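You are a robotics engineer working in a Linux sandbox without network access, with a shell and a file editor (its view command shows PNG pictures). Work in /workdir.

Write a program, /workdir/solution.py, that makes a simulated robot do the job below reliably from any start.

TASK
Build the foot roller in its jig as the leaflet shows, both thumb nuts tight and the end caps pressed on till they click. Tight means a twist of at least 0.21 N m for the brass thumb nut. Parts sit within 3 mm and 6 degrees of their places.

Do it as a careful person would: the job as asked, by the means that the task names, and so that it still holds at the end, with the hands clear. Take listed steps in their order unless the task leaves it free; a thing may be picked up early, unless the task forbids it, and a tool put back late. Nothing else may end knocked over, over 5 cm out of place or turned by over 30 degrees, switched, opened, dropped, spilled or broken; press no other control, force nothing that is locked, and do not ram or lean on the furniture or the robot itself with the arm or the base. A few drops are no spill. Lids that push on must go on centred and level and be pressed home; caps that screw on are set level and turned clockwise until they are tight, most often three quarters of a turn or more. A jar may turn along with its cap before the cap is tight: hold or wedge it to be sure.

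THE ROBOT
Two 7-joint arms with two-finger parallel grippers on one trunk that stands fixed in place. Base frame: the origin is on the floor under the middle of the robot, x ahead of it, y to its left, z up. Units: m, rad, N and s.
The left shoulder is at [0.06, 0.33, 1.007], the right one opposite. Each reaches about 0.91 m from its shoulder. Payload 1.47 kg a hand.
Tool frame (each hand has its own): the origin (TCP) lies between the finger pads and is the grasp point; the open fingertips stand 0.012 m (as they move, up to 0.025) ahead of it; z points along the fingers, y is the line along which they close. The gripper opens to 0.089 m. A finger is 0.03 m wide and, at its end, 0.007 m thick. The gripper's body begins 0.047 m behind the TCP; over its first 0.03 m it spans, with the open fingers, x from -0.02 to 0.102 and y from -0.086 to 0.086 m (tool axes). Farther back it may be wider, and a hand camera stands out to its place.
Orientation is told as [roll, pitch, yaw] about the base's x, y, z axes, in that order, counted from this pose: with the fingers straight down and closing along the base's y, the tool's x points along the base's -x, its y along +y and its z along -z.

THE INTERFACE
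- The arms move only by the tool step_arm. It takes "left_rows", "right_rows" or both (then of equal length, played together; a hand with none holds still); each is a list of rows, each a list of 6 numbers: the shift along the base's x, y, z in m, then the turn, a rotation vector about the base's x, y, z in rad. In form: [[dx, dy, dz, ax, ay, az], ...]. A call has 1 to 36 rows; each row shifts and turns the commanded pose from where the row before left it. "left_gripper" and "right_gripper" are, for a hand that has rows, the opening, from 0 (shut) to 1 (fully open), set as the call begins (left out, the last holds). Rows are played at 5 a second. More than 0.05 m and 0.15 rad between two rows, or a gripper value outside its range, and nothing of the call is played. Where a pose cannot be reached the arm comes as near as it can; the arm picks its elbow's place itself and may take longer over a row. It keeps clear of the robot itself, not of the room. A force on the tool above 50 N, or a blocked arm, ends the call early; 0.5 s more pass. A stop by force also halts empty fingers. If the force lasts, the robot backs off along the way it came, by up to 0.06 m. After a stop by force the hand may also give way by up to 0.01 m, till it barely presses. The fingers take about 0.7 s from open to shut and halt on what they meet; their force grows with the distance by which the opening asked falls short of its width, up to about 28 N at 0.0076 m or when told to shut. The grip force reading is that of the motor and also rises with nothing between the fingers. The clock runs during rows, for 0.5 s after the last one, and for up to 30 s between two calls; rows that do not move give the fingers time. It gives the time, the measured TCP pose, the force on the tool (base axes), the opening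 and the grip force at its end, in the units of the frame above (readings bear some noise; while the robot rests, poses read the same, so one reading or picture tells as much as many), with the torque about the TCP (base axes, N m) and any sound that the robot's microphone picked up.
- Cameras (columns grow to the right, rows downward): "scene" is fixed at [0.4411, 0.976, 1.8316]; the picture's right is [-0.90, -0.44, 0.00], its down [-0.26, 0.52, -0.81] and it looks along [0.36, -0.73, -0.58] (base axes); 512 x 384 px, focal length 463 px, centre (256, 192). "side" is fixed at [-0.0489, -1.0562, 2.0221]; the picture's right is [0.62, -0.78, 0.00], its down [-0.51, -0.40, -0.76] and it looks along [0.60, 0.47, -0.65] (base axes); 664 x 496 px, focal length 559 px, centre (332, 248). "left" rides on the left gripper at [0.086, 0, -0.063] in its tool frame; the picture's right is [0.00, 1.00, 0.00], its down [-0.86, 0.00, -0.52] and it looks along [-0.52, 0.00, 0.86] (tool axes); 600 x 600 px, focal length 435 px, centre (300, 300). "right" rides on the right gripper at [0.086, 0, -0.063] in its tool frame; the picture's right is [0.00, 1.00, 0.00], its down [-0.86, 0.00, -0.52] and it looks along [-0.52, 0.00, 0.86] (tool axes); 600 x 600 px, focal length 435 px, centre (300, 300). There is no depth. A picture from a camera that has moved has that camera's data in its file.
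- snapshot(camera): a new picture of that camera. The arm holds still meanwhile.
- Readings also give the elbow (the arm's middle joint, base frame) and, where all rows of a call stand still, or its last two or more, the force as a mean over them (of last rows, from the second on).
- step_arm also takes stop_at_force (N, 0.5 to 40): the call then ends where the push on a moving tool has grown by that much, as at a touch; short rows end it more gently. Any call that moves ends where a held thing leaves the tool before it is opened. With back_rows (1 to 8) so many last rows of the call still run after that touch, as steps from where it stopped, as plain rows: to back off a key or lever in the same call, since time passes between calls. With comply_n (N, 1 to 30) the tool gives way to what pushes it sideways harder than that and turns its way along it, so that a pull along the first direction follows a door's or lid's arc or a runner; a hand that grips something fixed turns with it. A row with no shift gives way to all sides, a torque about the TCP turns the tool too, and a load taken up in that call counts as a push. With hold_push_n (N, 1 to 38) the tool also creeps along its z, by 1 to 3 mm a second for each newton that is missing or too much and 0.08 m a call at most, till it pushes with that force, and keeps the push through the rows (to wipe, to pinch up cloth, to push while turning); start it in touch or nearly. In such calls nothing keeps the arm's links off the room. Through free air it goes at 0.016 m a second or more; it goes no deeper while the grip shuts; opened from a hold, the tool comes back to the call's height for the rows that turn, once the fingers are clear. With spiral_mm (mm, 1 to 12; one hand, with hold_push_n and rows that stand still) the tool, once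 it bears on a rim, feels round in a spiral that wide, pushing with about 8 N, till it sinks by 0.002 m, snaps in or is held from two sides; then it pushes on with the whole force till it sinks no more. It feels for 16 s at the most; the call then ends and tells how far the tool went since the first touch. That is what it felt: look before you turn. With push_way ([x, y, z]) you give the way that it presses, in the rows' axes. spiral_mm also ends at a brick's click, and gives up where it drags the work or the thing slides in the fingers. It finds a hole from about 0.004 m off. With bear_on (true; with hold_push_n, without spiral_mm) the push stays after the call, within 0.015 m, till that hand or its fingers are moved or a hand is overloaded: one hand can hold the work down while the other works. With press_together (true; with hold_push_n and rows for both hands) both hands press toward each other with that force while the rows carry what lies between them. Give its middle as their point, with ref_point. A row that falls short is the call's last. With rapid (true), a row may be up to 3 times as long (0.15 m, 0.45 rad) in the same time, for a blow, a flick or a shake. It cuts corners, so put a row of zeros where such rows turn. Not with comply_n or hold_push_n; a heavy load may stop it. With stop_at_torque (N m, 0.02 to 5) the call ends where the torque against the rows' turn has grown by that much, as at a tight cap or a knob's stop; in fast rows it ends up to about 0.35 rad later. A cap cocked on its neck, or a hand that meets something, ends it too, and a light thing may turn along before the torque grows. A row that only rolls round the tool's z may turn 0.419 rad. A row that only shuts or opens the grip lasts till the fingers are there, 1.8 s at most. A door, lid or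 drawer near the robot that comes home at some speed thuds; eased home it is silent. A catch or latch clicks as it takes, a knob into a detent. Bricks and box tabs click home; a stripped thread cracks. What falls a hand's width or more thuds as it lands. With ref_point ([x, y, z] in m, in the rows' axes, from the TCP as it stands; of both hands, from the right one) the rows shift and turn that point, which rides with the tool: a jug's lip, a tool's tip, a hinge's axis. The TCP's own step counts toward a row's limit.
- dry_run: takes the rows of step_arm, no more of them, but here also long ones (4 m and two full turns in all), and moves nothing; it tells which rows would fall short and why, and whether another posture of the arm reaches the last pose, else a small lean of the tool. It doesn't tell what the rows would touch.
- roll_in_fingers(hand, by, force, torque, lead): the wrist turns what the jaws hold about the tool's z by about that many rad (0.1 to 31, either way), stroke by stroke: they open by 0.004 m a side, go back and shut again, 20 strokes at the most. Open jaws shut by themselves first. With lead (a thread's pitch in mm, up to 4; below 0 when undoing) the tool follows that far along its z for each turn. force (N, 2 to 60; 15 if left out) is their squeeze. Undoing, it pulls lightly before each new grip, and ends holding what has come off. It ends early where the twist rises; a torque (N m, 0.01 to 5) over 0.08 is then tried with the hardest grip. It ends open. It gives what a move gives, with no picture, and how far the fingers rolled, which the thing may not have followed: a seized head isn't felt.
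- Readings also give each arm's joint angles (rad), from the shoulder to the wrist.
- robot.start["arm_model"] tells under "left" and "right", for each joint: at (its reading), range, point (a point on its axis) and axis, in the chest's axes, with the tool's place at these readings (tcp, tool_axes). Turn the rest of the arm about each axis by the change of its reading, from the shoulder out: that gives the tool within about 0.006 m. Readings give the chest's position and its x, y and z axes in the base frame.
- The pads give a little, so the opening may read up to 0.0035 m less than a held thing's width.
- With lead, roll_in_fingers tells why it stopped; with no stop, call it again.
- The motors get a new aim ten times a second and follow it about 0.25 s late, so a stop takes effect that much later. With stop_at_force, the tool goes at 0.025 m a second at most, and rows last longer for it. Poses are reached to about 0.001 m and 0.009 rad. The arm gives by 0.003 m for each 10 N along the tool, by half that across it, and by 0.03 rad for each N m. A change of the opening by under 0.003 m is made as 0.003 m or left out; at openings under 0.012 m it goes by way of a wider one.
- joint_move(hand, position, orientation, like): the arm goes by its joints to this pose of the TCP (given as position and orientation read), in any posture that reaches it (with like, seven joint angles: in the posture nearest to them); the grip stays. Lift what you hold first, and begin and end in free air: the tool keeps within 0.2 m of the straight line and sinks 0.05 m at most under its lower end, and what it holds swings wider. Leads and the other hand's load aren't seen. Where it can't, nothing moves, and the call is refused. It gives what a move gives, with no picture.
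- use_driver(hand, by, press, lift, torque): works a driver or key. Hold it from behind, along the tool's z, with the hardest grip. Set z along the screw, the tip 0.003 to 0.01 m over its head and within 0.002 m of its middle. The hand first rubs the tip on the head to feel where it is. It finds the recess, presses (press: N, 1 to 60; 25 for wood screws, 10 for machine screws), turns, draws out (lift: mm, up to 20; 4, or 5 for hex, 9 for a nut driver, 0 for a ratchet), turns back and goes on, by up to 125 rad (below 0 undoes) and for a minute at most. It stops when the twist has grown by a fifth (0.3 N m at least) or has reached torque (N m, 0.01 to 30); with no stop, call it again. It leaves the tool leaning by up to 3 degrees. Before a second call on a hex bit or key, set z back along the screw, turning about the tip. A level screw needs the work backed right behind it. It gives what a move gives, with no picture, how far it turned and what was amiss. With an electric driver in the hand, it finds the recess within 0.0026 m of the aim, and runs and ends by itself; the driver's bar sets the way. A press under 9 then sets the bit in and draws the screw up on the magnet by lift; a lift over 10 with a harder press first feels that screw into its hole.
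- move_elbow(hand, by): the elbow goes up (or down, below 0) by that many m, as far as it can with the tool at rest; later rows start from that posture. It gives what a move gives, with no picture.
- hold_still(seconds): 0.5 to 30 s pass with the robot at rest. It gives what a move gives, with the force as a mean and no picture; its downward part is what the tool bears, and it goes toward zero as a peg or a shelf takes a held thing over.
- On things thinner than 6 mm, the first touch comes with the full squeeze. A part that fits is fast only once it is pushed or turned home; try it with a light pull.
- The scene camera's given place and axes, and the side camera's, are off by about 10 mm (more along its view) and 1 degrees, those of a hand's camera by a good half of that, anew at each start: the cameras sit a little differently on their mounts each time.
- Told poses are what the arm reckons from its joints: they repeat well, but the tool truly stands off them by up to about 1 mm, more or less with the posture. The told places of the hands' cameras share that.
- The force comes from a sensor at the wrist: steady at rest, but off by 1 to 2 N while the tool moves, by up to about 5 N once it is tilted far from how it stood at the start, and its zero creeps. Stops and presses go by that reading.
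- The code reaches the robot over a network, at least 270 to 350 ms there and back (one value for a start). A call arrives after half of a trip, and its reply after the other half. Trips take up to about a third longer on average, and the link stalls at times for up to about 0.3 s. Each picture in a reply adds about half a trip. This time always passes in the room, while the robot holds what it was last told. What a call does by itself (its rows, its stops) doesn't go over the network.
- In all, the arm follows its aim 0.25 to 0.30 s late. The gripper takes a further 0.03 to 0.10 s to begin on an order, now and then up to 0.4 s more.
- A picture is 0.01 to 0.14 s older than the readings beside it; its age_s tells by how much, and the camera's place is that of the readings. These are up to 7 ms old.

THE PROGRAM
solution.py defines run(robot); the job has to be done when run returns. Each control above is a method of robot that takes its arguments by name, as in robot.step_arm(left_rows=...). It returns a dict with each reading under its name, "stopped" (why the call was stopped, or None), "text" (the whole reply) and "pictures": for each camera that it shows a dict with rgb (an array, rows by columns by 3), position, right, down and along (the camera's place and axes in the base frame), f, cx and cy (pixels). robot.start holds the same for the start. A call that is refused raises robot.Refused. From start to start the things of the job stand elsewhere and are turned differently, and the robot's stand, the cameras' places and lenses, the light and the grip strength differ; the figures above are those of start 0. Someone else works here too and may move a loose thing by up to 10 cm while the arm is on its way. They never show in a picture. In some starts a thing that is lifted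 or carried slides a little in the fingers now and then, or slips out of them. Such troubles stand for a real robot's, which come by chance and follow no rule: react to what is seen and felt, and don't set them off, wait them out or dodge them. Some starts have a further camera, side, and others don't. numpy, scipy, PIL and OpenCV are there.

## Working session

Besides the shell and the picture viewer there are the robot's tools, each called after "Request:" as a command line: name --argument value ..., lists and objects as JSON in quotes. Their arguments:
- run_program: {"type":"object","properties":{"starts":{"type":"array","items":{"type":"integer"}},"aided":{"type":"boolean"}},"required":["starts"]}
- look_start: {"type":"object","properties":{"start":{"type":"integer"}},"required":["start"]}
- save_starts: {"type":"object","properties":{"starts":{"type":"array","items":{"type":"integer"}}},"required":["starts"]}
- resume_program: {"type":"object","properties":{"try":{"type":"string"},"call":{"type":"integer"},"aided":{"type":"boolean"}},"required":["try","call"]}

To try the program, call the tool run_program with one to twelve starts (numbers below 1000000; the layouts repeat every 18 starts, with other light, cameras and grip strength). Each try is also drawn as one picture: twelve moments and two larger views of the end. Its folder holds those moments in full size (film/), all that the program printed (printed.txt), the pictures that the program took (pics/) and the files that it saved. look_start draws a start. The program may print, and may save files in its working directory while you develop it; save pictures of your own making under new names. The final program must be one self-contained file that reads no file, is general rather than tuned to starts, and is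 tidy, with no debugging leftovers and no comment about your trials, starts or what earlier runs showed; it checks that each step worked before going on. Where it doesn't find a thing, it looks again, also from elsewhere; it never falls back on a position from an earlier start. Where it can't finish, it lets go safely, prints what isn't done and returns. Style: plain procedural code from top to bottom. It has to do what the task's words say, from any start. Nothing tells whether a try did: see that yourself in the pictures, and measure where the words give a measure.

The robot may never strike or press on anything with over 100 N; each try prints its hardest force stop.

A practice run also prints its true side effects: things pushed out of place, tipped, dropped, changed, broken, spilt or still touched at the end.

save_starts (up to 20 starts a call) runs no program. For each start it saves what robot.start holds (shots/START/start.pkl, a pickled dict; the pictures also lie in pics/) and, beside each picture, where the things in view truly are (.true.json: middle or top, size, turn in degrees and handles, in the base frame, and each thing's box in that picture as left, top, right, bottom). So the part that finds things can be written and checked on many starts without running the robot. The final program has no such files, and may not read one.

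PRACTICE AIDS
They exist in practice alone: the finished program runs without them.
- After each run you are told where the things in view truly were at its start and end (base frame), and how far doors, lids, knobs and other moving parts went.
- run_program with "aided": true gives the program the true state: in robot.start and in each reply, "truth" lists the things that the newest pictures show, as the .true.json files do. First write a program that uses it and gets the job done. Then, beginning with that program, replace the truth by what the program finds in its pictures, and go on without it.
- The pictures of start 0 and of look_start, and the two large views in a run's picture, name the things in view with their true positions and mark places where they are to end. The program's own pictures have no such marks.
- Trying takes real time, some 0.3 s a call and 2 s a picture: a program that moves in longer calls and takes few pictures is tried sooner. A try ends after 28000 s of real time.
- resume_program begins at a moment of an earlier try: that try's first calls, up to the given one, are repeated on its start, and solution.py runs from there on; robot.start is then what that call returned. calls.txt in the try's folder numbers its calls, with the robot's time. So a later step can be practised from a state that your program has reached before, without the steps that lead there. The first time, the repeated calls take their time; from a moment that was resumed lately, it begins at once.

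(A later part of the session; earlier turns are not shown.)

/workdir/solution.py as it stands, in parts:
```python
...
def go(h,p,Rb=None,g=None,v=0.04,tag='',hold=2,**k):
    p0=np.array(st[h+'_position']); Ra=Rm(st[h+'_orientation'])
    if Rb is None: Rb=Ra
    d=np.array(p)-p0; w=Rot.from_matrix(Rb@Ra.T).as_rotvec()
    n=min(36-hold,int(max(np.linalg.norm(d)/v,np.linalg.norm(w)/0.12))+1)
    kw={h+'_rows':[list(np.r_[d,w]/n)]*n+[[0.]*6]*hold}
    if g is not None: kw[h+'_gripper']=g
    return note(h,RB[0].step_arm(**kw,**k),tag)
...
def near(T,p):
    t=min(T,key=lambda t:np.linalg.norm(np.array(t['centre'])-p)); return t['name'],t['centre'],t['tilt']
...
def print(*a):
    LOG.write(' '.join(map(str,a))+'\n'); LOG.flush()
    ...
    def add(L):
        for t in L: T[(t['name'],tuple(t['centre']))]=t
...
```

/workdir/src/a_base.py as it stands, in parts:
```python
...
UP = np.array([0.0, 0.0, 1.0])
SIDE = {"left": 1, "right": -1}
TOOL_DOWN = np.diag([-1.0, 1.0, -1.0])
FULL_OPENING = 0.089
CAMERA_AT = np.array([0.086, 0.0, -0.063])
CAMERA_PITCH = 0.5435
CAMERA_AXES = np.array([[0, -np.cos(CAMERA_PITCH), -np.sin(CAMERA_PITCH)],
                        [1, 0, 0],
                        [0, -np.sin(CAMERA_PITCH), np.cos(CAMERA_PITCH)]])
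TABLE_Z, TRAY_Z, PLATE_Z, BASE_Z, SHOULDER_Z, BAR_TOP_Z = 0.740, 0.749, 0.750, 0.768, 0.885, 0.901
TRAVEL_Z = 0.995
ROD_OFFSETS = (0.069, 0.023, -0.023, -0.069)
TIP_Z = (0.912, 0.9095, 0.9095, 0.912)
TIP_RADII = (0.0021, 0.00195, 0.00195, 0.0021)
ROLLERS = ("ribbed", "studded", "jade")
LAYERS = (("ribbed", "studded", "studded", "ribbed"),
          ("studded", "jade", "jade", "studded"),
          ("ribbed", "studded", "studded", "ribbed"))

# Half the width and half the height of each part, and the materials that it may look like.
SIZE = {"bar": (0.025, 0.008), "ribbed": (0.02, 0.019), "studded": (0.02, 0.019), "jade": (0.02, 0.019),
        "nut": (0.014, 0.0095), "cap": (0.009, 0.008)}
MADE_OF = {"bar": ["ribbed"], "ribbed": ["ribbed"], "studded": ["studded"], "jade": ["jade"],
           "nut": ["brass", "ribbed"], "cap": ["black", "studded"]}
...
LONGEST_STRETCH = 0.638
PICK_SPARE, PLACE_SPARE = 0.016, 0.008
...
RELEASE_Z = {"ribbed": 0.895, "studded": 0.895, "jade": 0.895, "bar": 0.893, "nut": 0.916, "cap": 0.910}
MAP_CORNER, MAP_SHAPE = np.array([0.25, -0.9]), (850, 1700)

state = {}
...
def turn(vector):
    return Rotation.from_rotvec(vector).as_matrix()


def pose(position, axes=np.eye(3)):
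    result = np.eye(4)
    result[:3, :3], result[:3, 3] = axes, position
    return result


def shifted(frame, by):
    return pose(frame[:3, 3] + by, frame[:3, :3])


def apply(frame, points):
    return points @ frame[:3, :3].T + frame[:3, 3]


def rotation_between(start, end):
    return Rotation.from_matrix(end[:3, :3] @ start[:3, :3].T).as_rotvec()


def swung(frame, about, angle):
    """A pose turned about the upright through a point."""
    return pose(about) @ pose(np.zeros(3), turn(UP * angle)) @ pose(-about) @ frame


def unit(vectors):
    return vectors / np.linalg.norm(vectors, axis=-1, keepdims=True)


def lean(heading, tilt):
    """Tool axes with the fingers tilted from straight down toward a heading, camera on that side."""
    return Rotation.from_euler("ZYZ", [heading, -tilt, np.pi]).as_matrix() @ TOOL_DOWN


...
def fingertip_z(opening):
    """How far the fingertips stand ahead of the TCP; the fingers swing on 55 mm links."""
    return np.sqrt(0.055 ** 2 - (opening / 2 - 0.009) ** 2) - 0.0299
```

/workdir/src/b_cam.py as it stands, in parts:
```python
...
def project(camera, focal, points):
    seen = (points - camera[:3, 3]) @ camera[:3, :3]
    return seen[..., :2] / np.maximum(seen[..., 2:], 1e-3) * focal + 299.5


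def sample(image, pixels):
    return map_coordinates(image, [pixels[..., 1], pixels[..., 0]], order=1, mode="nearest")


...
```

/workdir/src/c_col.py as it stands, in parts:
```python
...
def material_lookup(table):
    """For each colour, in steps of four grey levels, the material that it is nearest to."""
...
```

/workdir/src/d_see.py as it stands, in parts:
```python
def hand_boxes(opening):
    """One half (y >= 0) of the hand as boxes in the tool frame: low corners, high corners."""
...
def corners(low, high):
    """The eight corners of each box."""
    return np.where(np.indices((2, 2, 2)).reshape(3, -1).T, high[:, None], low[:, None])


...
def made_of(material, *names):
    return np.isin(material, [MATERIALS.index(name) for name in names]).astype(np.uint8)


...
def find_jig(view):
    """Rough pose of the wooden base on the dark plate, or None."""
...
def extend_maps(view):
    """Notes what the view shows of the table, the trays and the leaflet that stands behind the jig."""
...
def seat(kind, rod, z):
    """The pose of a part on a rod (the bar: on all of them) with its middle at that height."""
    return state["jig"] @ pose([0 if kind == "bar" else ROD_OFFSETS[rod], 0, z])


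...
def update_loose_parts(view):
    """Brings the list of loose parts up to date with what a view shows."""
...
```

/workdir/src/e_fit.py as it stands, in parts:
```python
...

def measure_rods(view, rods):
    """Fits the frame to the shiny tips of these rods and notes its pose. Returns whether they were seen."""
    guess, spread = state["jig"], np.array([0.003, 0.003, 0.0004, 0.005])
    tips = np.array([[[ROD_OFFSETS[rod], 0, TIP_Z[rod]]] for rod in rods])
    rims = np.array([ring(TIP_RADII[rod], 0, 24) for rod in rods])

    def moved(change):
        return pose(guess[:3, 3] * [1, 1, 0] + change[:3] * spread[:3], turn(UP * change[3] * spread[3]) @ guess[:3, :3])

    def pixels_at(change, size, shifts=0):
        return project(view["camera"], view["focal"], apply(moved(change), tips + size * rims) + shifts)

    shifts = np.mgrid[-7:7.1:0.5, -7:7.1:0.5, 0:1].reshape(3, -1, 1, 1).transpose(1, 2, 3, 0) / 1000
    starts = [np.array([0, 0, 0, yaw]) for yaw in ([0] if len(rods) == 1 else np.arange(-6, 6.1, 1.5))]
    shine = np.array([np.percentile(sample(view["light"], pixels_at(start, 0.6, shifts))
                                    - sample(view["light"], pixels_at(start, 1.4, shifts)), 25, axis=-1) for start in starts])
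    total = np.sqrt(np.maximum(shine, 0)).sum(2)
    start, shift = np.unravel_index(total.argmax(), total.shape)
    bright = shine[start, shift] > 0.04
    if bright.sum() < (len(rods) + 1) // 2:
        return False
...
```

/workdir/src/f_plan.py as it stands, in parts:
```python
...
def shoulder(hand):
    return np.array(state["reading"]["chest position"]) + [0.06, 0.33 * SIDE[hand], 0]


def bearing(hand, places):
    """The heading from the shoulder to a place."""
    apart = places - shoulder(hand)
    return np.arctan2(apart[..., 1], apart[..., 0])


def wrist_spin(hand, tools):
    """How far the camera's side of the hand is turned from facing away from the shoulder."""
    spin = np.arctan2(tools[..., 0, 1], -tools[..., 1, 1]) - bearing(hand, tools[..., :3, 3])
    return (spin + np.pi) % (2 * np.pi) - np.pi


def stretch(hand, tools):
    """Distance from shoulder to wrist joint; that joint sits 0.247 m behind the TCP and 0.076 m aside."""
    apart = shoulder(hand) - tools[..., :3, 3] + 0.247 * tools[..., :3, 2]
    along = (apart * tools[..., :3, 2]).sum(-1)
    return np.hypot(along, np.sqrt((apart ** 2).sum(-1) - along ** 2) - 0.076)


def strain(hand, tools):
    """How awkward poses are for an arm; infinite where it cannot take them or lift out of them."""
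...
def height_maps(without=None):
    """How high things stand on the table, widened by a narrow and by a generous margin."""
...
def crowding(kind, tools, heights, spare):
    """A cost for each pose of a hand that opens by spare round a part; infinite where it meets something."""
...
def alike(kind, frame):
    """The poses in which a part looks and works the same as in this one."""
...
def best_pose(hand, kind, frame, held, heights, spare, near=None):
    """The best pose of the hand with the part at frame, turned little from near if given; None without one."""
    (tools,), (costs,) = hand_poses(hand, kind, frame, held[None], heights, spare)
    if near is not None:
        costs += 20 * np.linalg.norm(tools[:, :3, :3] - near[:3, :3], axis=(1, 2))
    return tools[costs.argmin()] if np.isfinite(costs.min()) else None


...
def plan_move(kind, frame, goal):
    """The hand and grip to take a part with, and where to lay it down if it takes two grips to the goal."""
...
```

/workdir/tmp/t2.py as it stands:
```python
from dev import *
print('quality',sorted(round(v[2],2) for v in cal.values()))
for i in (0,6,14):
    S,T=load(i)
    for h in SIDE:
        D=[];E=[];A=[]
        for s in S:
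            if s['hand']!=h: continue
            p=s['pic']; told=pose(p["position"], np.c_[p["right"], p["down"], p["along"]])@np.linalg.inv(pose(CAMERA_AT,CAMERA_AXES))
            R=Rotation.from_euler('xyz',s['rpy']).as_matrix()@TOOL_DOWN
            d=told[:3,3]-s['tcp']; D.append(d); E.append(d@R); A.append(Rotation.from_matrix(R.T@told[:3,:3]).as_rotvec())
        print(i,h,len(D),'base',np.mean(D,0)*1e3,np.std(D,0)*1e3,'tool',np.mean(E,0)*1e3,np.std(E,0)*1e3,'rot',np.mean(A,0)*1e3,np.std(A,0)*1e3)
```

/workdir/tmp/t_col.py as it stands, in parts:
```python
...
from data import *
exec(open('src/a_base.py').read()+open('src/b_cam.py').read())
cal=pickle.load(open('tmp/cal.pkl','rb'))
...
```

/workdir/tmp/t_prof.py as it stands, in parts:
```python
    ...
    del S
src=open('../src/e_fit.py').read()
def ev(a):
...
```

```bash
cd /workdir/tmp && sed -i "s/^print('quality'.*//" t2.py && python t2.py; cat t_cal2.py; ls ../runs/010_start5 ../runs/010_start5/pics | head -40; cat ../runs/010_start5/pics/$(ls ../runs/010_start5/pics | grep json | head -1) | head -c 900
```

```text
0 left 8 base [-1.048 -0.56   0.254] [0.535 0.392 0.297] tool [-0.609  0.921 -0.757] [0.394 0.18  0.16 ] rot [0.213 0.503 0.105] [0.582 1.258 0.538]
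0 right 13 base [ 0.149 -0.295  1.3  ] [0.314 0.227 0.456] tool [ 0.994  0.262 -0.918] [0.336 0.231 0.301] rot [-0.529 -0.087  0.599] [1.836 0.97  0.665]
6 left 8 base [-0.9   -1.008  0.29 ] [0.42  0.275 0.274] tool [-0.628  1.028 -0.78 ] [0.313 0.252 0.119] rot [-1.244 -0.554 -0.775] [0.426 0.496 0.571]
6 right 13 base [ 0.084 -0.273  1.455] [0.385 0.427 0.303] tool [ 1.039  0.276 -1.062] [0.296 0.442 0.232] rot [-1.028 -0.642 -0.158] [1.184 1.271 1.381]
14 left 12 base [-0.787 -0.862 -0.14 ] [0.431 0.536 0.27 ] tool [-0.746  0.939 -0.497] [0.267 0.353 0.214] rot [0.412 1.069 0.444] [0.8   0.906 0.501]
14 right 17 base [ 0.192 -0.131  1.463] [0.416 0.233 0.148] tool [ 1.17   0.148 -0.97 ] [0.202 0.182 0.192] rot [-0.11   1.209  0.96 ] [0.713 0.931 0.615]
from dev import *
from multiprocessing import Pool
O=pickle.load(open('bias.pkl','rb'))
src=open('../src/b_cam.py').read()
SV={}
for i in range(18):
    S,T=load(i)
    for h in SIDE: SV[i,h]=[s['pic'] for s in S if s['hand']==h and s['tag'] in('first','survey')]
def ev(ch):
    g=dict(globals()); s=src
    for a,b in ch: assert a in s; s=s.replace(a,b)
    exec(s,g); R=[];E=[];Q=[]
    for (i,h),sv in SV.items():
        M,tb,q=g['calibrate'](sv); E.append(np.r_[CAMERA_AXES.T@(M[:3,3]-CAMERA_AT)*1000,np.degrees(Rotation.from_matrix(CAMERA_AXES.T@M[:3,:3]).as_rotvec())]); Q.append(q)
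        D=np.linalg.inv(cal[i,h][0])@M
        for o in O:
            if o[:2]==(i,h):
                C=o[3]; qq=C[:3,:3].T@(o[5]-C[:3,3]); C2=C@D; ray=C2[:3,:3]@qq; p=C2[:3,3]+ray*(o[4][2]-C2[2,3])/ray[2]
                R.append(np.r_[(p-o[4])[:2]*1000,h=='left'])
    R=np.array(R); L=R[:,2]>0
    return ch,np.mean(E,0),np.mean(Q).round(3),R[L,:2].mean(0),R[~L,:2].mean(0),R[L,:2].std(0),R[~L,:2].std(0)
P=('/ 0.03,','/ 0.003,')
for r in Pool(2).map(ev,[[],[P],[('/ 0.03,','/ 0.0015,')],[P,('-0.0147','-0.0149')],[P,('0.0157','0.0155')],[P,('0.0073','0.0075')],[P,('-0.0015','-0.0013')],[P,('0.0139','0.0141')]]): print(*r)
../runs/010_start5:
calls.txt
film
film.png
pics
printed.txt
shots.pkl
solution.py

../runs/010_start5/pics:
134_right.json
134_right.png
155_right.json
155_right.png
173_right.json
173_right.png
{"position": [0.7533, 0.0796, 1.0353], "right": [0.4081, -0.9129, -0.0017], "down": [-0.9069, -0.4052, -0.1157], "along": [0.1049, 0.0488, -0.9933], "f": 435.0, "cx": 300.0, "cy": 300.0, "age_s": 0.02}
```

```bash
cd /workdir && python - <<'E'
import re
def sub(f,a,b):
    s=open(f).read(); assert a in s,(f,a); open(f,'w').write(s.replace(a,b))
sub('src/a_base.py','TRAVEL_Z = 0.995\n','VIEW_Z, CLEAR_Z = 0.995, 0.965\n')
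sub('src/a_base.py','TIP_Z = (0.912, 0.9095, 0.9095, 0.912)','TIP_Z = (0.9135, 0.911, 0.911, 0.9135)')
sub('src/a_base.py','MAP_CORNER, MAP_SHAPE','''NUT_Z, CAP_Z = 0.910, 0.909
SEARCH_OFFSETS = [(0, 0, 0)] + [(radius * np.cos(angle), radius * np.sin(angle), 0)
                                for radius, first in ((0.0012, 0), (0.0022, 0.5)) for angle in np.arange(first, 6, np.pi / 3)]
SURVEY_Y = {"right": (-0.55, -0.35, -0.15), "left": (0.35, 0.15, -0.02)}
SURVEY_SHIFTS = ((0, 0, 0), (-0.1, 0.04, 0.03), (0.06, -0.05, 0.0))
NUT_OPENING, STROKE, WANTED_TORQUE, LEAST_TORQUE = 0.036, 0.785, 0.28, 0.24
MAP_CORNER, MAP_SHAPE''')
sub('src/e_fit.py','def measure_rods(view, rods):','def measure_rods(view, rods, within):')
sub('src/e_fit.py','shifts = np.mgrid[-7:7.1:0.5, -7:7.1:0.5, 0:1].reshape(3, -1, 1, 1).transpose(1, 2, 3, 0) / 1000','shifts = np.mgrid[-within:within:0.0005, -within:within:0.0005, 0:1].reshape(3, -1, 1, 1).transpose(1, 2, 3, 0)')
E
cat > src/g_arm.py <<'E'


# ---------------------------------------------------------------- moving the arms

def command(name, **arguments):
    """Calls one of the robot's controls and keeps its readings. Returns why it stopped early, or None."""
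    reply = getattr(state["robot"], name)(**arguments)
    state["reading"].update(reply)
    state["clicks"] += "heard: snap" in reply["text"]
    return reply["stopped"]


def read(hand, name):
    return np.array(state["reading"][f"{hand}_{name}"])


def tool(hand):
    """The hand's pose, in agreement with the told place of its camera."""
    axes = Rotation.from_euler("xyz", read(hand, "orientation")).as_matrix() @ TOOL_DOWN
    return pose(read(hand, "position") + state[hand]["offset"], axes)


def take_picture(hand):
    picture = state["robot"].snapshot(camera=hand)["pictures"][hand]
    state[hand]["offset"] = picture["position"] - tool(hand)[:3, :3] @ CAMERA_AT - read(hand, "position")
    return picture


def look(hand):
    return make_view(hand, take_picture(hand), read(hand, "width"))


def set_opening(hand, width):
    command("step_arm", **{f"{hand}_rows": [[0] * 6], f"{hand}_gripper": width / FULL_OPENING})


def holds(hand, kind):
    return abs(read(hand, "width") - 2 * SIZE[kind][0]) < 0.004


def step(hand, rows, **options):
    return command("step_arm", **{f"{hand}_rows": np.array(rows, float).tolist()}, **options)


def follow(hand, path, **options):
    """Moves through poses that lie close together and comes to rest."""
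    rows = [np.r_[end[:3, 3] - start[:3, 3], rotation_between(start, end)] for start, end in zip([tool(hand)] + path, path)]
    return step(hand, rows + [np.zeros(6)], **options)


def line(start, end, stride):
    shift, rotation = end[:3, 3] - start[:3, 3], rotation_between(start, end)
    count = min(int(max(np.linalg.norm(shift) / stride, np.linalg.norm(rotation) / 0.12)) + 1, 35)
    return [pose(start[:3, 3] + share * shift, turn(share * rotation) @ start[:3, :3]) for share in np.arange(1, count + 1) / count]


def glide(hand, target, stride=0.025, **options):
    return follow(hand, line(tool(hand), target, stride), **options)


def is_at(hand, target, within=0.005):
    return (np.linalg.norm(tool(hand)[:3, 3] - target[:3, 3]) < within
            and np.linalg.norm(rotation_between(tool(hand), target)) < 10 * within)


def settle(hand, target):
    """Goes to a pose close by and corrects what is missing."""
    for _ in range(4):
        glide(hand, target)
        if is_at(hand, target, 0.0004):
            break


def raised(frame, z):
    """A pose of the hand, lifted if need be so that its lowest point is at that height."""
    half = corners(*hand_boxes(0.04)).reshape(-1, 3)
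    return shifted(frame, UP * max(z - apply(frame, np.vstack([half, half * [1, -1, 1]]))[:, 2].min(), 0))


def within_reach(hand, frame):
    """A pose, drawn toward the shoulder if it is too far out."""
    inward = unit((shoulder(hand) - frame[:3, 3]) * [1, 1, 0])
    for _ in range(100):
        if stretch(hand, frame) > LONGEST_STRETCH:
            frame = shifted(frame, 0.003 * inward)
    return frame


def go_upright(hand, target):
    """Moves up or down, as straight as the reach allows."""
    if not is_at(hand, target):
        follow(hand, [within_reach(hand, frame) for frame in line(tool(hand), target, 0.02)])


def fly(hand, target):
    """Takes a hand over all that is on the table to a pose. Returns whether it got there."""
    go_upright(hand, raised(tool(hand), CLEAR_Z))
    above, side = within_reach(hand, raised(target, CLEAR_Z)), SIDE[hand]
    try:
        command("joint_move", hand=hand, position=(above[:3, 3] - state[hand]["offset"]).tolist(),
                orientation=Rotation.from_matrix(above[:3, :3] @ TOOL_DOWN).as_euler("xyz").tolist(),
                like=[float(-side * bearing(hand, above[:3, 3])), 0.3, 0, 1.3, 0, 0.8, float(side * wrist_spin(hand, above))])
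    except state["robot"].Refused:
        glide(hand, above, 0.04)
    if is_at(hand, above):
        go_upright(hand, target)
    arrived = is_at(hand, within_reach(hand, target))
    if not arrived:
        state[hand]["failed"].append(target)
    return arrived


def park(hand):
    """Takes a hand out to its side, unless it is there and clear of the table."""
    x, y, z = tool(hand)[:3, 3]
    if x > 0.46 or SIDE[hand] * y < 0.48 or z < 1.05:
        fly(hand, pose([0.42, 0.56 * SIDE[hand], 1.1], lean(0, CAMERA_PITCH)))


def travel(hand, target):
    """Like fly, with the other hand out of the way."""
    park("left" if hand == "right" else "right")
    return fly(hand, target)
E
cat > src/h_job.py <<'E'


# ---------------------------------------------------------------- looking round

def survey_pictures(hand, shift):
    set_opening(hand, FULL_OPENING)
    pictures = []
    for y in SURVEY_Y[hand]:
        travel(hand, pose(np.add([0.57, y, 1.08], shift), lean(0, CAMERA_PITCH)))
        pictures.append(take_picture(hand))
    return pictures


def first_survey():
    """Calibrates both hand cameras, finds the jig and its rods, and maps what lies on the table."""
    views = []
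    for shift in SURVEY_SHIFTS:
        qualities = []
        for hand in SURVEY_Y:
            pictures = survey_pictures(hand, shift)
            mount, table, quality = calibrate(pictures)
            if quality > state[hand]["quality"]:
                state[hand].update(mount=mount, lookup=material_lookup(table), quality=quality)
            views += [(hand, picture) for picture in pictures]
            qualities.append(state[hand]["quality"])
        jigs = [jig for hand, picture in views if (jig := find_jig(make_view(hand, picture, FULL_OPENING))) is not None]
        if jigs and min(qualities) > 0.5 and find_rods(jigs[-1]):
            break
    else:
        raise RuntimeError("the jig was not found")
    views = [make_view(hand, picture, FULL_OPENING) for hand, picture in views]
    for view in views:
        extend_maps(view)
    for view in views:
        update_loose_parts(view)


def find_rods(rough_jig):
    """Measures the bare frame from close by. Returns whether its rods were seen."""
    hand = "right"
    for back in (0.09, 0.12):
        state["jig"] = rough_jig
        travel(hand, pose(rough_jig[:3, 3] + [-back, 0, VIEW_Z], lean(0, CAMERA_PITCH)))
        if measure_rods(look(hand), range(4), 0.015):
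            return True
    return False


def search(kind, wanted):
    """Looks over the table from more places till that many loose parts of a kind are known."""
    for shift in SURVEY_SHIFTS:
        for hand in SURVEY_Y:
            if len(loose_parts(kind)) < wanted:
                for picture in survey_pictures(hand, shift):
                    update_loose_parts(make_view(hand, picture, FULL_OPENING))
    return len(loose_parts(kind)) >= wanted


def loose_parts(kind, near=np.eye(4)):
    """The poses of the loose parts of a kind, the nearest to a place first."""
    return sorted((frame for other, frame in state["loose"] if other == kind),
                  key=lambda frame: np.linalg.norm(frame[:2, 3] - near[:2, 3]))


def forget(frame):
    state["loose"] = [entry for entry in state["loose"] if entry[1] is not frame]


def level_spread(kind):
    """How a part that rests on something may differ from a guess."""
    return np.array([0.003, 0.003, 1e-4, 1e-5, 1e-5, 0.03 if kind == "bar" else 1e-5])


def fit_loose_part(kind, rough, views):
    """The pose of a part that may stand, lean or lie, and how well it fits the views."""
    radius, half_height = SIZE[kind]
    place = np.r_[rough[:2, 3], TRAY_Z + half_height - 0.003]
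    if kind == "bar":
        postures = [turn(UP * angle) @ rough[:3, :3] for angle in (0, np.pi)]
        spread = np.array([0.004, 0.004, 0.004, 0.03, 0.02, 0.05])
    else:
        postures = [np.eye(3)] + [turn(UP * k * np.pi / 6) @ turn([0, np.pi / 2, 0]) for k in range(6 if kind in ROLLERS else 12)]
        spread = np.array([0.004, 0.004, 0.004, 0.15, 0.15, 0.15])
    fits = [measure(kind, pose(place, axes), views, spread) for axes in postures]
    frame, score = max(fits, key=lambda fit: fit[1] + 0.06 * abs(fit[0][2, 2]))
    axis = frame[:3, 2]
    if axis[2] > np.cos(0.06 if kind == "bar" else 0.14):
        flat_axis, height = UP, half_height
    elif abs(axis[2]) < 0.14:
        flat_axis, height = unit(axis * [1, 1, 0]), radius
    else:
        return frame, score
    z = min(TABLE_Z + height, TRAY_Z + height, key=lambda level: abs(level - frame[2, 3]))
    flat = pose(np.r_[frame[:2, 3], z if abs(z - frame[2, 3]) < 0.0045 else frame[2, 3]],
                Rotation.align_vectors([flat_axis], [axis])[0].as_matrix() @ frame[:3, :3])
    return measure(kind, flat, views, level_spread(kind), reach=0.004)[0], score


def examine(kind, rough, goal):
    """Looks at a loose part from two sides. Returns its pose, or None."""
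    hand = min(SIDE, key=lambda hand: max(np.linalg.norm(frame[:2, 3] - shoulder(hand)[:2]) for frame in (rough, goal)))
    heading = bearing(hand, rough[:3, 3])
    views = []
    for aside in (0.1, -0.1):
        place = np.r_[rough[:2, 3], VIEW_Z] + turn(UP * heading) @ [-0.09, aside, 0]
        travel(hand, pose(np.maximum(place, [0.4, -1, 0]), lean(heading, CAMERA_PITCH)))
        views.append(look(hand))
        update_loose_parts(views[-1])
    nearest = loose_parts(kind, rough)[:1]
    if not nearest or np.linalg.norm(nearest[0][:2, 3] - rough[:2, 3]) > 0.04:
        return None
    frame, score = fit_loose_part(kind, nearest[0], views)
    if score < 0.4:
        return None
    forget(nearest[0])
    state["loose"].append((kind, frame))
    return frame


def is_in_place(hand, kind, rod, z):
    """Looks from the front whether a part's top shows at its seat, and nothing like it higher up."""
    radius, half_height = SIZE[kind]
    frame = seat(kind, rod, z)
    angles = np.radians([-70, -60, -50, -40, 40, 50, 60, 70])
    top = frame[:3, 3] + np.c_[np.cos(angles), np.sin(angles), 0 * angles] * 0.65 * radius + UP * half_height
    for back in (0.17, 0.21):
        travel(hand, pose(np.r_[frame[:2, 3], VIEW_Z] - [back, 0, 0], lean(0, 0.8)))
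        view = look(hand)
        like_it = made_of(view["material"], *MADE_OF[kind]).astype(float)
        at_seat, higher = (sample(like_it, project(view["camera"], view["focal"], top + UP * lift)).mean() for lift in (0, 0.035))
        if at_seat > 0.5 and higher < 0.4:
            return True
    return False


# ---------------------------------------------------------------- picking and placing

def pick_up(hand, kind, frame, held):
    """Grips a loose part. Returns its measured pose in the tool frame, or None with an empty hand."""
    opening = 2 * SIZE[kind][0] + PICK_SPARE
    target = best_pose(hand, kind, frame, held, height_maps(frame), PICK_SPARE)
    set_opening(hand, opening)
    if not travel(hand, shifted(target, 0.05 * UP)):
        return None
    seen, score = measure(kind, frame, [look(hand)], level_spread(kind))
    if score < 0.4 or np.linalg.norm(seen[:3, 3] - frame[:3, 3]) > 0.006:
        return None
    target = seen @ np.linalg.inv(frame) @ target
    glide(hand, shifted(target, 0.048 * UP))
    glide(hand, target, 0.004, stop_at_force=6)
    if not is_at(hand, target, 0.003):
        return None
    set_opening(hand, 0)
    if holds(hand, kind):
        view = look(hand)
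        guess = tool(hand) @ held
        guess[2, 3] = seen[2, 3]
        gripped, score = measure(kind, guess, [view], level_spread(kind), reach=0.006)
        if score > 0.3:
            forget(frame)
            return np.linalg.inv(tool(hand)) @ gripped
    set_opening(hand, opening)
    return None


def lay_down(hand, kind, held, frame):
    """Sets the held part down gently at a free place and lets go."""
    target = best_pose(hand, kind, frame, held, height_maps(), PLACE_SPARE)
    if target is None:
        target = min(alike(kind, frame) @ np.linalg.inv(held), key=lambda option: (strain(hand, option), option[2, 2]))
    travel(hand, shifted(target, 0.03 * UP))
    glide(hand, shifted(target, -0.012 * UP), 0.003, stop_at_force=3)
    set_opening(hand, 2 * SIZE[kind][0] + PLACE_SPARE)
    state["loose"].append((kind, frame))


def inspect(hand, kind, held, target):
    """Measures the rods and the held part from beside the place where it goes. Returns its pose in the hand."""
    ahead = unit(np.cross(UP, target[:3, 1]))
    if kind == "bar":
        beside = raised(target, max(TIP_Z) + 0.05)
        camera = beside @ pose(CAMERA_AT, CAMERA_AXES)
        aim = camera[:3, 3] + camera[:3, 2] * (max(TIP_Z) - camera[2, 3]) / camera[2, 2]
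        beside = shifted(beside, ahead * ((state["jig"][:3, 3] - aim) @ ahead - 0.02) - [0.065, 0, 0])
    else:
        beside = shifted(raised(target, max(TIP_Z) + 0.03), -0.08 * ahead)
    if not travel(hand, beside) or not holds(hand, kind):
        return None
    view = look(hand)
    if view["camera"][2, 2] < -0.6:
        measure_rods(view, bare_rods(), 0.004)
    now, score = measure(kind, tool(hand) @ held, [view], np.array([0.003, 1e-4, 0.003, 1e-5, 0.1, 1e-5]), tool(hand)[:3, :3])
    now = np.linalg.inv(tool(hand)) @ now
    has_slid = np.linalg.norm(now[:3, 3] - held[:3, 3]) > 0.0015 or np.linalg.norm(rotation_between(held, now)) > 0.12
    return now if has_slid and score > 0.4 else held


def bare_rods():
    covered = [rod for kind, rod, _ in state["built"] if kind in ("nut", "cap")]
    return [rod for rod in range(4) if rod not in covered]


def feel_down(hand, kind, target, offsets):
    """Lowers the held part onto its rod, trying again a little aside where it meets the tip. Returns success."""
    clearance = max(TIP_Z) + 0.003 - (RELEASE_Z[kind] - SIZE[kind][1])
    glide(hand, pose(np.r_[target[:2, 3], tool(hand)[2, 3]], target[:3, :3]))
    for offset in offsets:
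        aim = shifted(target, offset)
        settle(hand, shifted(aim, clearance * UP))
        glide(hand, shifted(aim, -0.003 * UP), 0.002, stop_at_force=8 if kind == "bar" else 5)
        if not holds(hand, kind):
            return False
        if tool(hand)[2, 3] < target[2, 3] + 0.0025:
            return True
        glide(hand, pose(np.r_[tool(hand)[:2, 3], target[2, 3] + clearance], tool(hand)[:3, :3]))
    return False


def put_on(hand, kind, held, rod, z):
    """Puts the held part on its rod and lets go. Returns whether it did."""
    target = None
    for offsets in (SEARCH_OFFSETS[:1], SEARCH_OFFSETS[:7], SEARCH_OFFSETS[7:]):
        target = best_pose(hand, kind, seat(kind, rod, RELEASE_Z[kind]), held, height_maps(), PLACE_SPARE, target)
        held = None if target is None else inspect(hand, kind, held, target)
        if held is None:
            return False
        heights = height_maps()
        target = best_pose(hand, kind, seat(kind, rod, RELEASE_Z[kind]), held, heights, PLACE_SPARE, target)
        if target is not None and feel_down(hand, kind, target, offsets):
            break
    else:
        return False
    if kind in ROLLERS:
        depths = np.linspace(0.003, RELEASE_Z[kind] - z, 30)
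        is_free = np.isfinite(crowding(kind, np.array([shifted(target, -depth * UP) for depth in depths]), heights, PLACE_SPARE))
        depth = depths[max(np.cumprod(is_free).sum() - 2, 0)]
        glide(hand, shifted(tool(hand), UP * (target[2, 3] - depth - tool(hand)[2, 3])), 0.004, stop_at_force=5)
    set_opening(hand, 2 * SIZE[kind][0] + PLACE_SPARE)
    return True


def bring(kind, rod, z, attempt):
    """One go at getting a part of a kind onto a rod. Returns the hand that put it there, or None."""
    goal = seat(kind, rod, RELEASE_Z[kind])
    if not search(kind, 1):
        raise RuntimeError(f"no loose {NAMES[kind]} was found")
    choices = loose_parts(kind, goal)
    frame = examine(kind, choices[attempt // 2 % len(choices)], goal)
    plan = None if frame is None else plan_move(kind, frame, goal)
    if plan is None:
        return None
    hand, held, resting_place = plan
    held = pick_up(hand, kind, frame, held)
    if held is None:
        return None
    if resting_place is None and put_on(hand, kind, held, rod, z):
        return hand
    if holds(hand, kind):
        lay_down(hand, kind, held, frame if resting_place is None else resting_place)
    return None


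def fit_part(kind, rod, z):
    """Gets a part onto its rod and sees it there. Returns the hand that did it."""
    for hand in SIDE:
        state[hand]["failed"] = []
    for attempt in range(10):
        hand = bring(kind, rod, z, attempt)
        if hand is None:
            continue
        if is_in_place(hand, kind, rod, z):
            state["built"].append((kind, rod, z))
            return hand
        if not search(kind, KIT[kind] - sum(entry[0] == kind for entry in state["built"])):
            raise RuntimeError(f"a {NAMES[kind]} does not sit in its place")
    raise RuntimeError(f"a {NAMES[kind]} could not be put on")


# ---------------------------------------------------------------- nuts and caps

def working_pose(hand, point, contact, swing):
    """The easiest leaning pose with a point of the hand (tool frame) at a place, free to swing about it."""
    options = [pose(point, lean(bearing(hand, point) + aside, tilt)) @ pose(-np.array(contact))
               for tilt in (0.55, 0.66, 0.8) for aside in (0, 0.2, -0.2)]
    costs = [max(strain(hand, swung(option, point, angle)) for angle in (-swing, swing)) + 20 * (1 + option[2, 2]) for option in options]
    if not np.isfinite(min(costs)):
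        raise RuntimeError("a rod is out of reach")
    return options[np.argmin(costs)]


def swing_to(hand, middle, axis, angle, **options):
    """Swings the hand about a nut to an angle from the middle of its stroke."""
    start = rotation_between(middle, tool(hand))[2]
    angles = np.linspace(start, angle, int(abs(angle - start) / 0.135) + 2)[1:]
    return follow(hand, [swung(middle, axis, between) for between in angles], **options)


def torque_about(hand, axis):
    return (read(hand, "wrist_torque") + np.cross(tool(hand)[:3, 3] - axis, read(hand, "force")))[2]


def final_twist(hand, axis):
    """Turns the nut on in small steps. Returns the greatest torque that it bore."""
    unloaded = []
    for _ in range(8):
        step(hand, [np.zeros(6)])
        unloaded.append(torque_about(hand, axis))
    set_opening(hand, 0)
    torques, greatest = [0, 0], 0
    while len(torques) < 45 and greatest < WANTED_TORQUE:
        step(hand, [[0, 0, 0, 0, 0, -0.025]], ref_point=(axis - tool(hand)[:3, 3]).tolist())
        torques.append(torque_about(hand, axis) - np.mean(unloaded))
        greatest = max(greatest, np.mean(torques[-3:]))
    set_opening(hand, NUT_OPENING)
    return greatest


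def tighten(hand, rod):
    """Turns a nut clockwise, stroke by stroke, till it is tight."""
    axis = seat("nut", rod, BAR_TOP_Z + 0.002)[:3, 3]
    middle = working_pose(hand, axis, [-0.0147, 0, fingertip_z(2 * SIZE["nut"][0])], STROKE)
    start = swung(middle, axis, STROKE)
    set_opening(hand, NUT_OPENING)
    if not travel(hand, shifted(start, 0.03 * UP)) or glide(hand, start, 0.003, stop_at_force=6):
        raise RuntimeError("the fingers do not get round a thumb nut")
    turned = 0
    for _ in range(40):
        set_opening(hand, 0)
        if not holds(hand, "nut"):
            raise RuntimeError("a thumb nut is not on its rod")
        resists = swing_to(hand, middle, axis, -STROKE, stop_at_torque=0.15)
        turned += STROKE - rotation_between(middle, tool(hand))[2]
        set_opening(hand, NUT_OPENING)
        swing_to(hand, middle, axis, STROKE)
        if resists and final_twist(hand, axis) > LEAST_TORQUE:
            if turned < 25:
                raise RuntimeError("a thumb nut jams before it reaches the bar")
            return
        if resists:
            swing_to(hand, middle, axis, STROKE)
    raise RuntimeError("a thumb nut does not get tight")


def press_cap(hand, rod):
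    """Presses a cap straight down with the shut fingertips till it clicks."""
    top = seat("cap", rod, RELEASE_Z["cap"] + SIZE["cap"][1])[:3, 3]
    target = working_pose(hand, top, [-0.0135, 0, fingertip_z(0)], 0)
    set_opening(hand, 0)
    if not travel(hand, shifted(target, 0.015 * UP)):
        raise RuntimeError("an end cap is out of reach")
    for _ in range(3):
        settle(hand, shifted(target, 0.004 * UP))
        step(hand, np.zeros((3, 6)))
        unloaded, force = read(hand, "mean force"), np.zeros(3)
        for _ in range(45):
            if state["clicks"] or force[2] > 41:
                break
            step(hand, [np.r_[0.0001 * force[:2], -0.0012, 0, 0, 0], np.zeros(6), np.zeros(6)])
            force = read(hand, "force") - unloaded
        glide(hand, shifted(target, 0.01 * UP), 0.005)
        if state["clicks"]:
            return
    raise RuntimeError("an end cap does not click")


# ---------------------------------------------------------------- the job

def build():
    first_survey()
    for level, layer in enumerate(LAYERS):
        for rod, kind in enumerate(layer):
            fit_part(kind, rod, BASE_Z + (2 * level + 1) * SIZE[kind][1])
        state["to do"].pop(0)
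    fit_part("bar", 0, RELEASE_Z["bar"])
    state["to do"].pop(0)
    for rod in (0, 3):
        tighten(fit_part("nut", rod, RELEASE_Z["nut"]), rod)
        state["to do"].pop(0)
    for rod in (1, 2):
        state["clicks"] = 0
        press_cap(fit_part("cap", rod, RELEASE_Z["cap"]), rod)
        state["to do"].pop(0)


def run(robot):
    state.clear()
    state.update({"robot": robot, "reading": dict(robot.start), "clicks": 0, "loose": [], "built": []})
    state.update({name: np.zeros(MAP_SHAPE, np.uint8) for name in ("table", "tray", "leaflet")})
    state.update({hand: {"offset": np.zeros(3), "failed": [], "quality": -1} for hand in SIDE})
    state["to do"] = ["first layer of rollers", "second layer of rollers", "third layer of rollers", "side bar",
                      "left thumb nut", "right thumb nut", "left end cap", "right end cap"]
    try:
        build()
        print("The foot roller is built.")
    except (RuntimeError, robot.Refused) as trouble:
        print(f"Stopped because {trouble}. Not done: {', '.join(state['to do'])}.")
    for hand in SIDE:
        park(hand)
E
python - <<'E'
def sub(f,a,b):
    s=open(f).read(); assert a in s,(f,a); open(f,'w').write(s.replace(a,b))
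sub('/workdir/src/a_base.py','NUT_Z, CAP_Z = 0.910, 0.909\n','')
sub('/workdir/src/a_base.py','\n# Half the width and half','''KIT = {"ribbed": 4, "studded": 6, "jade": 2, "bar": 1, "nut": 2, "cap": 2}
NAMES = {"ribbed": "ribbed roller", "studded": "studded roller", "jade": "jade roller",
         "bar": "side bar", "nut": "thumb nut", "cap": "end cap"}

# Half the width and half''')
E
cat > src/z_dev.py <<'E'


# ================================================================ dev logging
import time as _time, pickle as _pickle, traceback as _tb
np.set_printoptions(precision=4, suppress=True, linewidth=250)
_LOG = open("log.txt", "w", buffering=1)
_D = {"depth": 0, "truth": None, "npic": 0, "rec": []}
def _f(x):
    if isinstance(x, np.ndarray) and x.shape == (4, 4):
        return "P(%.4f %.4f %.4f|z %.2f %.2f %.2f|x %.2f %.2f %.2f)" % (*x[:3, 3], *x[:3, 2], *x[:3, 0])
    if isinstance(x, dict): return "{v%s}" % x.get("n", "")
    if isinstance(x, (list, tuple)): return "(" + ",".join(_f(y) for y in x[:4]) + ")"
    if isinstance(x, np.ndarray): return str(x) if x.size < 8 else "arr"
    if isinstance(x, float): return "%.4g" % x
    return str(x)
def _log(*a): print("%6.1f" % state["reading"]["time_s"], "  " * _D["depth"] + " ".join(map(str, a)), file=_LOG)
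def _wrap(name, enter=True):
    f = globals()[name]
    def g(*a, **k):
        if enter: _log(">", name, *map(_f, a))
        _D["depth"] += 1; t = _time.process_time()
        try: r = f(*a, **k)
        finally: _D["depth"] -= 1
        _log("<", name, *([] if enter else map(_f, a[:2])), "=", _f(r), *([_f(state["jig"]), "%.4f" % np.arctan2(state["jig"][1, 0], state["jig"][0, 0])] if name == "measure_rods" else []), *([] if enter else ["cpu %.1f" % (_time.process_time() - t)]))
        return r
    globals()[name] = g
for _n in "first_survey search examine is_in_place pick_up lay_down inspect feel_down put_on bring fit_part tighten final_twist press_cap".split(): _wrap(_n)
for _n in "measure_rods plan_move fit_loose_part fly".split(): _wrap(_n, False)
_cal0 = calibrate
def calibrate(p):
    r = _cal0(p); _log("calibrate", (r[0][:3, 3] - CAMERA_AT) * 1000, r[1], r[2]); return r
_m0 = measure
def measure(kind, guess, views, spread, axes=np.eye(3), reach=0.009):
    r = _m0(kind, guess, views, spread, axes, reach)
    d = (r[0][:3, 3] - guess[:3, 3]) @ axes * 1000
    if len(views) == 1: _log("measure", kind, "v%s" % views[0]["n"], "d", d.round(2), "rot", (rotation_between(guess, r[0]) @ axes).round(3), "score %.2f" % r[1], _f(r[0]))
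    _D["rec"].append(("measure", kind, guess, [v["n"] for v in views], spread, axes, reach, r)); return r
_mr0 = measure_rods
def measure_rods(view, rods, within):
    j = state["jig"]; r = _mr0(view, rods, within); _D["rec"].append(("rods", view["n"], list(rods), within, j, state["jig"], r)); return r
_tp0 = take_picture
def take_picture(hand):
    p = _tp0(hand); p["n"] = _D["npic"]; _D["npic"] += 1
    _D["rec"].append(("pic", p["n"], hand, dict(p, rgb=cv2.imencode(".png", p["rgb"])[1]), float(read(hand, "width")), tool(hand), state.get("jig"), list(state["built"]), list(state["loose"]))); return p
_mv0 = make_view
def make_view(hand, picture, opening):
    return dict(_mv0(hand, picture, opening), n=picture["n"])
_c0 = command
def command(name, **a):
    h = a.get("hand") or ("left" if "left_rows" in a else "right")
    try: r = _c0(name, **a)
    except Exception as e:
        _log("!! REFUSED", name, e); raise
    s = state["reading"]
    KN = ('mean force', 'position', 'orientation', 'force', 'wrist_torque', 'width', 'gripper_force', 'joint angles', 'elbow')
    extra = [l for l in s['text'].split('\n') if not l.startswith(tuple(x + '_' + b + ':' for x in ('left', 'right') for b in KN) + ('chest', 'time_s', 'left joints', 'right joints', 'stopped in'))]
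    _log(". %s" % h[0], name[:5], len(a.get(h + "_rows", [])), "g%.4f" % (a[h + "_gripper"] * .089) if h + "_gripper" in a else "", "%.4f %.4f %.4f" % tuple(tool(h)[:3, 3]), "F", s[h + "_force"], "Tz", s[h + "_wrist_torque"][2], "w", s[h + "_width"], s[h + "_gripper_force"],
         *([np.round(s[h + "_joint angles"], 1)] if name == "joint_move" else []), "STOP " + r[:110] if r else "", *["|| " + e for e in extra if e])
    return r
_run0 = run
def run(robot):
    try: _run0(robot)
    except Exception: print(_tb.format_exc()[-900:])
    print("t=%.0f pics=%d" % (state["reading"]["time_s"], _D["npic"]))
    _pickle.dump((_D["rec"], {k: v for k, v in state.items() if k in ("left", "right", "table", "tray", "leaflet")}), open("rec.pkl", "wb"))
E
cat > tmp/build.sh <<'E'
#!/bin/bash
cd /workdir; cat src/[a-h]_*.py > solution.py; [ "$1" = dev ] && cat src/z_dev.py >> solution.py; python -m py_compile solution.py && rm -rf __pycache__ && wc -l solution.py
E
chmod +x tmp/build.sh; tmp/build.sh dev; python -c "import scipy,sys;print(scipy.__version__,sys.version)"
```

```text
1235 solution.py
1.16.1 3.13.15 (main, Aug  5 2026, 12:25:43) [GCC 15.3.0]
```

Request:
run_program --starts '[4,0]'

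```text
start 4: the program ran to its end; ended at 516 s after 251 calls; force stops 0; side effects: sole roller on the floor; picture: runs/015_start4/film.png
truly, at the start (base frame, m): ribbed roller middle [0.496, 0.213, 0.768], turned -90.0 degrees; studded roller middle [0.598, 0.156, 0.768], turned -170.0 degrees; studded roller middle [0.528, -0.541, 0.768], turned -90.0 degrees; ribbed roller middle [0.496, 0.0, 0.768], turned -90.0 degrees; studded roller middle [0.528, -0.399, 0.768], turned -90.0 degrees; jade roller middle [0.516, 0.142, 0.768], turned -180.0 degrees; jade roller middle [0.572, 0.071, 0.768], turned -90.0 degrees; studded roller middle [0.528, -0.612, 0.768], turned -90.0 degrees; ribbed roller middle [0.572, 0.213, 0.768], turned -90.0 degrees; studded roller middle [0.528, -0.47, 0.768], turned -90.0 degrees; studded roller middle [0.496, 0.071, 0.768], turned -90.0 degrees; ribbed roller middle [0.572, 0.0, 0.768], turned -90.0 degrees; side bar middle [0.61, -0.505, 0.757], turned -90.0 degrees; brass thumb nut middle [0.458, -0.399, 0.758], turned 90.0 degrees; black end cap middle [0.458, -0.541, 0.757], turned 90.0 degrees; brass thumb nut middle [0.458, -0.47, 0.758], turned 90.0 degrees
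truly, at the end (base frame, m): ribbed roller middle [0.496, 0.213, 0.768], turned -90.0 degrees; studded roller middle [0.598, 0.156, 0.768], turned -170.0 degrees; studded roller middle [0.528, -0.541, 0.768], turned -90.0 degrees; ribbed roller middle [0.58, -0.269, 0.787], turned -109.0 degrees; studded roller middle [0.58, -0.177, 0.787], turned -14.0 degrees; jade roller middle [0.31, 0.019, 0.019], turned -65.0 degrees; jade roller middle [0.581, -0.177, 0.825], turned -136.0 degrees; studded roller middle [0.528, -0.612, 0.768], turned -90.0 degrees; ribbed roller middle [0.572, 0.213, 0.768], turned -90.0 degrees; studded roller middle [0.58, -0.223, 0.787], turned -24.0 degrees; studded roller middle [0.58, -0.131, 0.825], turned -135.0 degrees; ribbed roller middle [0.58, -0.13, 0.787], turned -114.0 degrees; side bar middle [0.61, -0.505, 0.757], turned -90.0 degrees; brass thumb nut middle [0.458, -0.399, 0.758], turned 90.0 degrees; black end cap middle [0.458, -0.541, 0.757], turned 90.0 degrees; brass thumb nut middle [0.458, -0.47, 0.758], turned 90.0 degrees
Stopped because no loose jade roller was found. Not done: second layer of rollers, third layer of rollers, side bar, left thumb nut, right thumb nut, left end cap, right end cap.
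t=515 pics=65

start 0: the program ran to its end; ended at 1749 s after 917 calls; force stops 0; side effects: none; picture: runs/015_start0/film.png
truly, at the start (base frame, m): ribbed roller middle [0.648, 0.2, 0.768], turned -81.0 degrees; studded roller middle [0.734, 0.142, 0.768], turned -81.0 degrees; studded roller middle [0.678, -0.541, 0.768], turned -90.0 degrees; ribbed roller middle [0.682, -0.01, 0.768], turned -81.0 degrees; studded roller middle [0.678, -0.399, 0.768], turned -90.0 degrees; jade roller middle [0.628, 0.129, 0.768], turned -135.0 degrees; jade roller middle [0.764, 0.068, 0.768], turned -168.0 degrees; studded roller middle [0.678, -0.612, 0.768], turned -90.0 degrees; ribbed roller middle [0.705, 0.201, 0.768], turned 94.0 degrees; studded roller middle [0.678, -0.47, 0.768], turned -90.0 degrees; studded roller middle [0.671, 0.06, 0.768], turned -81.0 degrees; ribbed roller middle [0.757, 0.002, 0.768], turned -81.0 degrees; side bar middle [0.76, -0.505, 0.757], turned -90.0 degrees; brass thumb nut middle [0.608, -0.399, 0.758], turned 90.0 degrees; black end cap middle [0.587, -0.522, 0.757], turned 134.0 degrees; brass thumb nut middle [0.608, -0.47, 0.758], turned 90.0 degrees
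truly, at the end (base frame, m): ribbed roller middle [0.731, -0.268, 0.863], turned -95.0 degrees; studded roller middle [0.729, -0.176, 0.863], turned -58.0 degrees; studded roller middle [0.731, -0.268, 0.825], turned -126.0 degrees; ribbed roller middle [0.73, -0.13, 0.787], turned -51.0 degrees; studded roller middle [0.729, -0.176, 0.787], turned -8.0 degrees; jade roller middle [0.73, -0.222, 0.825], turned -120.0 degrees; jade roller middle [0.729, -0.176, 0.825], turned -129.0 degrees; studded roller middle [0.73, -0.222, 0.863], turned -8.0 degrees; ribbed roller middle [0.729, -0.13, 0.863], turned 51.0 degrees; studded roller middle [0.73, -0.222, 0.787], turned -6.0 degrees; studded roller middle [0.729, -0.13, 0.825], turned -69.0 degrees; ribbed roller middle [0.73, -0.268, 0.787], turned -73.0 degrees; side bar middle [0.73, -0.198, 0.893], turned -89.0 degrees; brass thumb nut middle [0.73, -0.13, 0.91], turned 107.0 degrees; black end cap middle [0.73, -0.176, 0.909], turned 163.0 degrees; brass thumb nut middle [0.73, -0.268, 0.91], turned 96.0 degrees
Stopped because a end cap does not sit in its place. Not done: right end cap.
t=1749 pics=135
```

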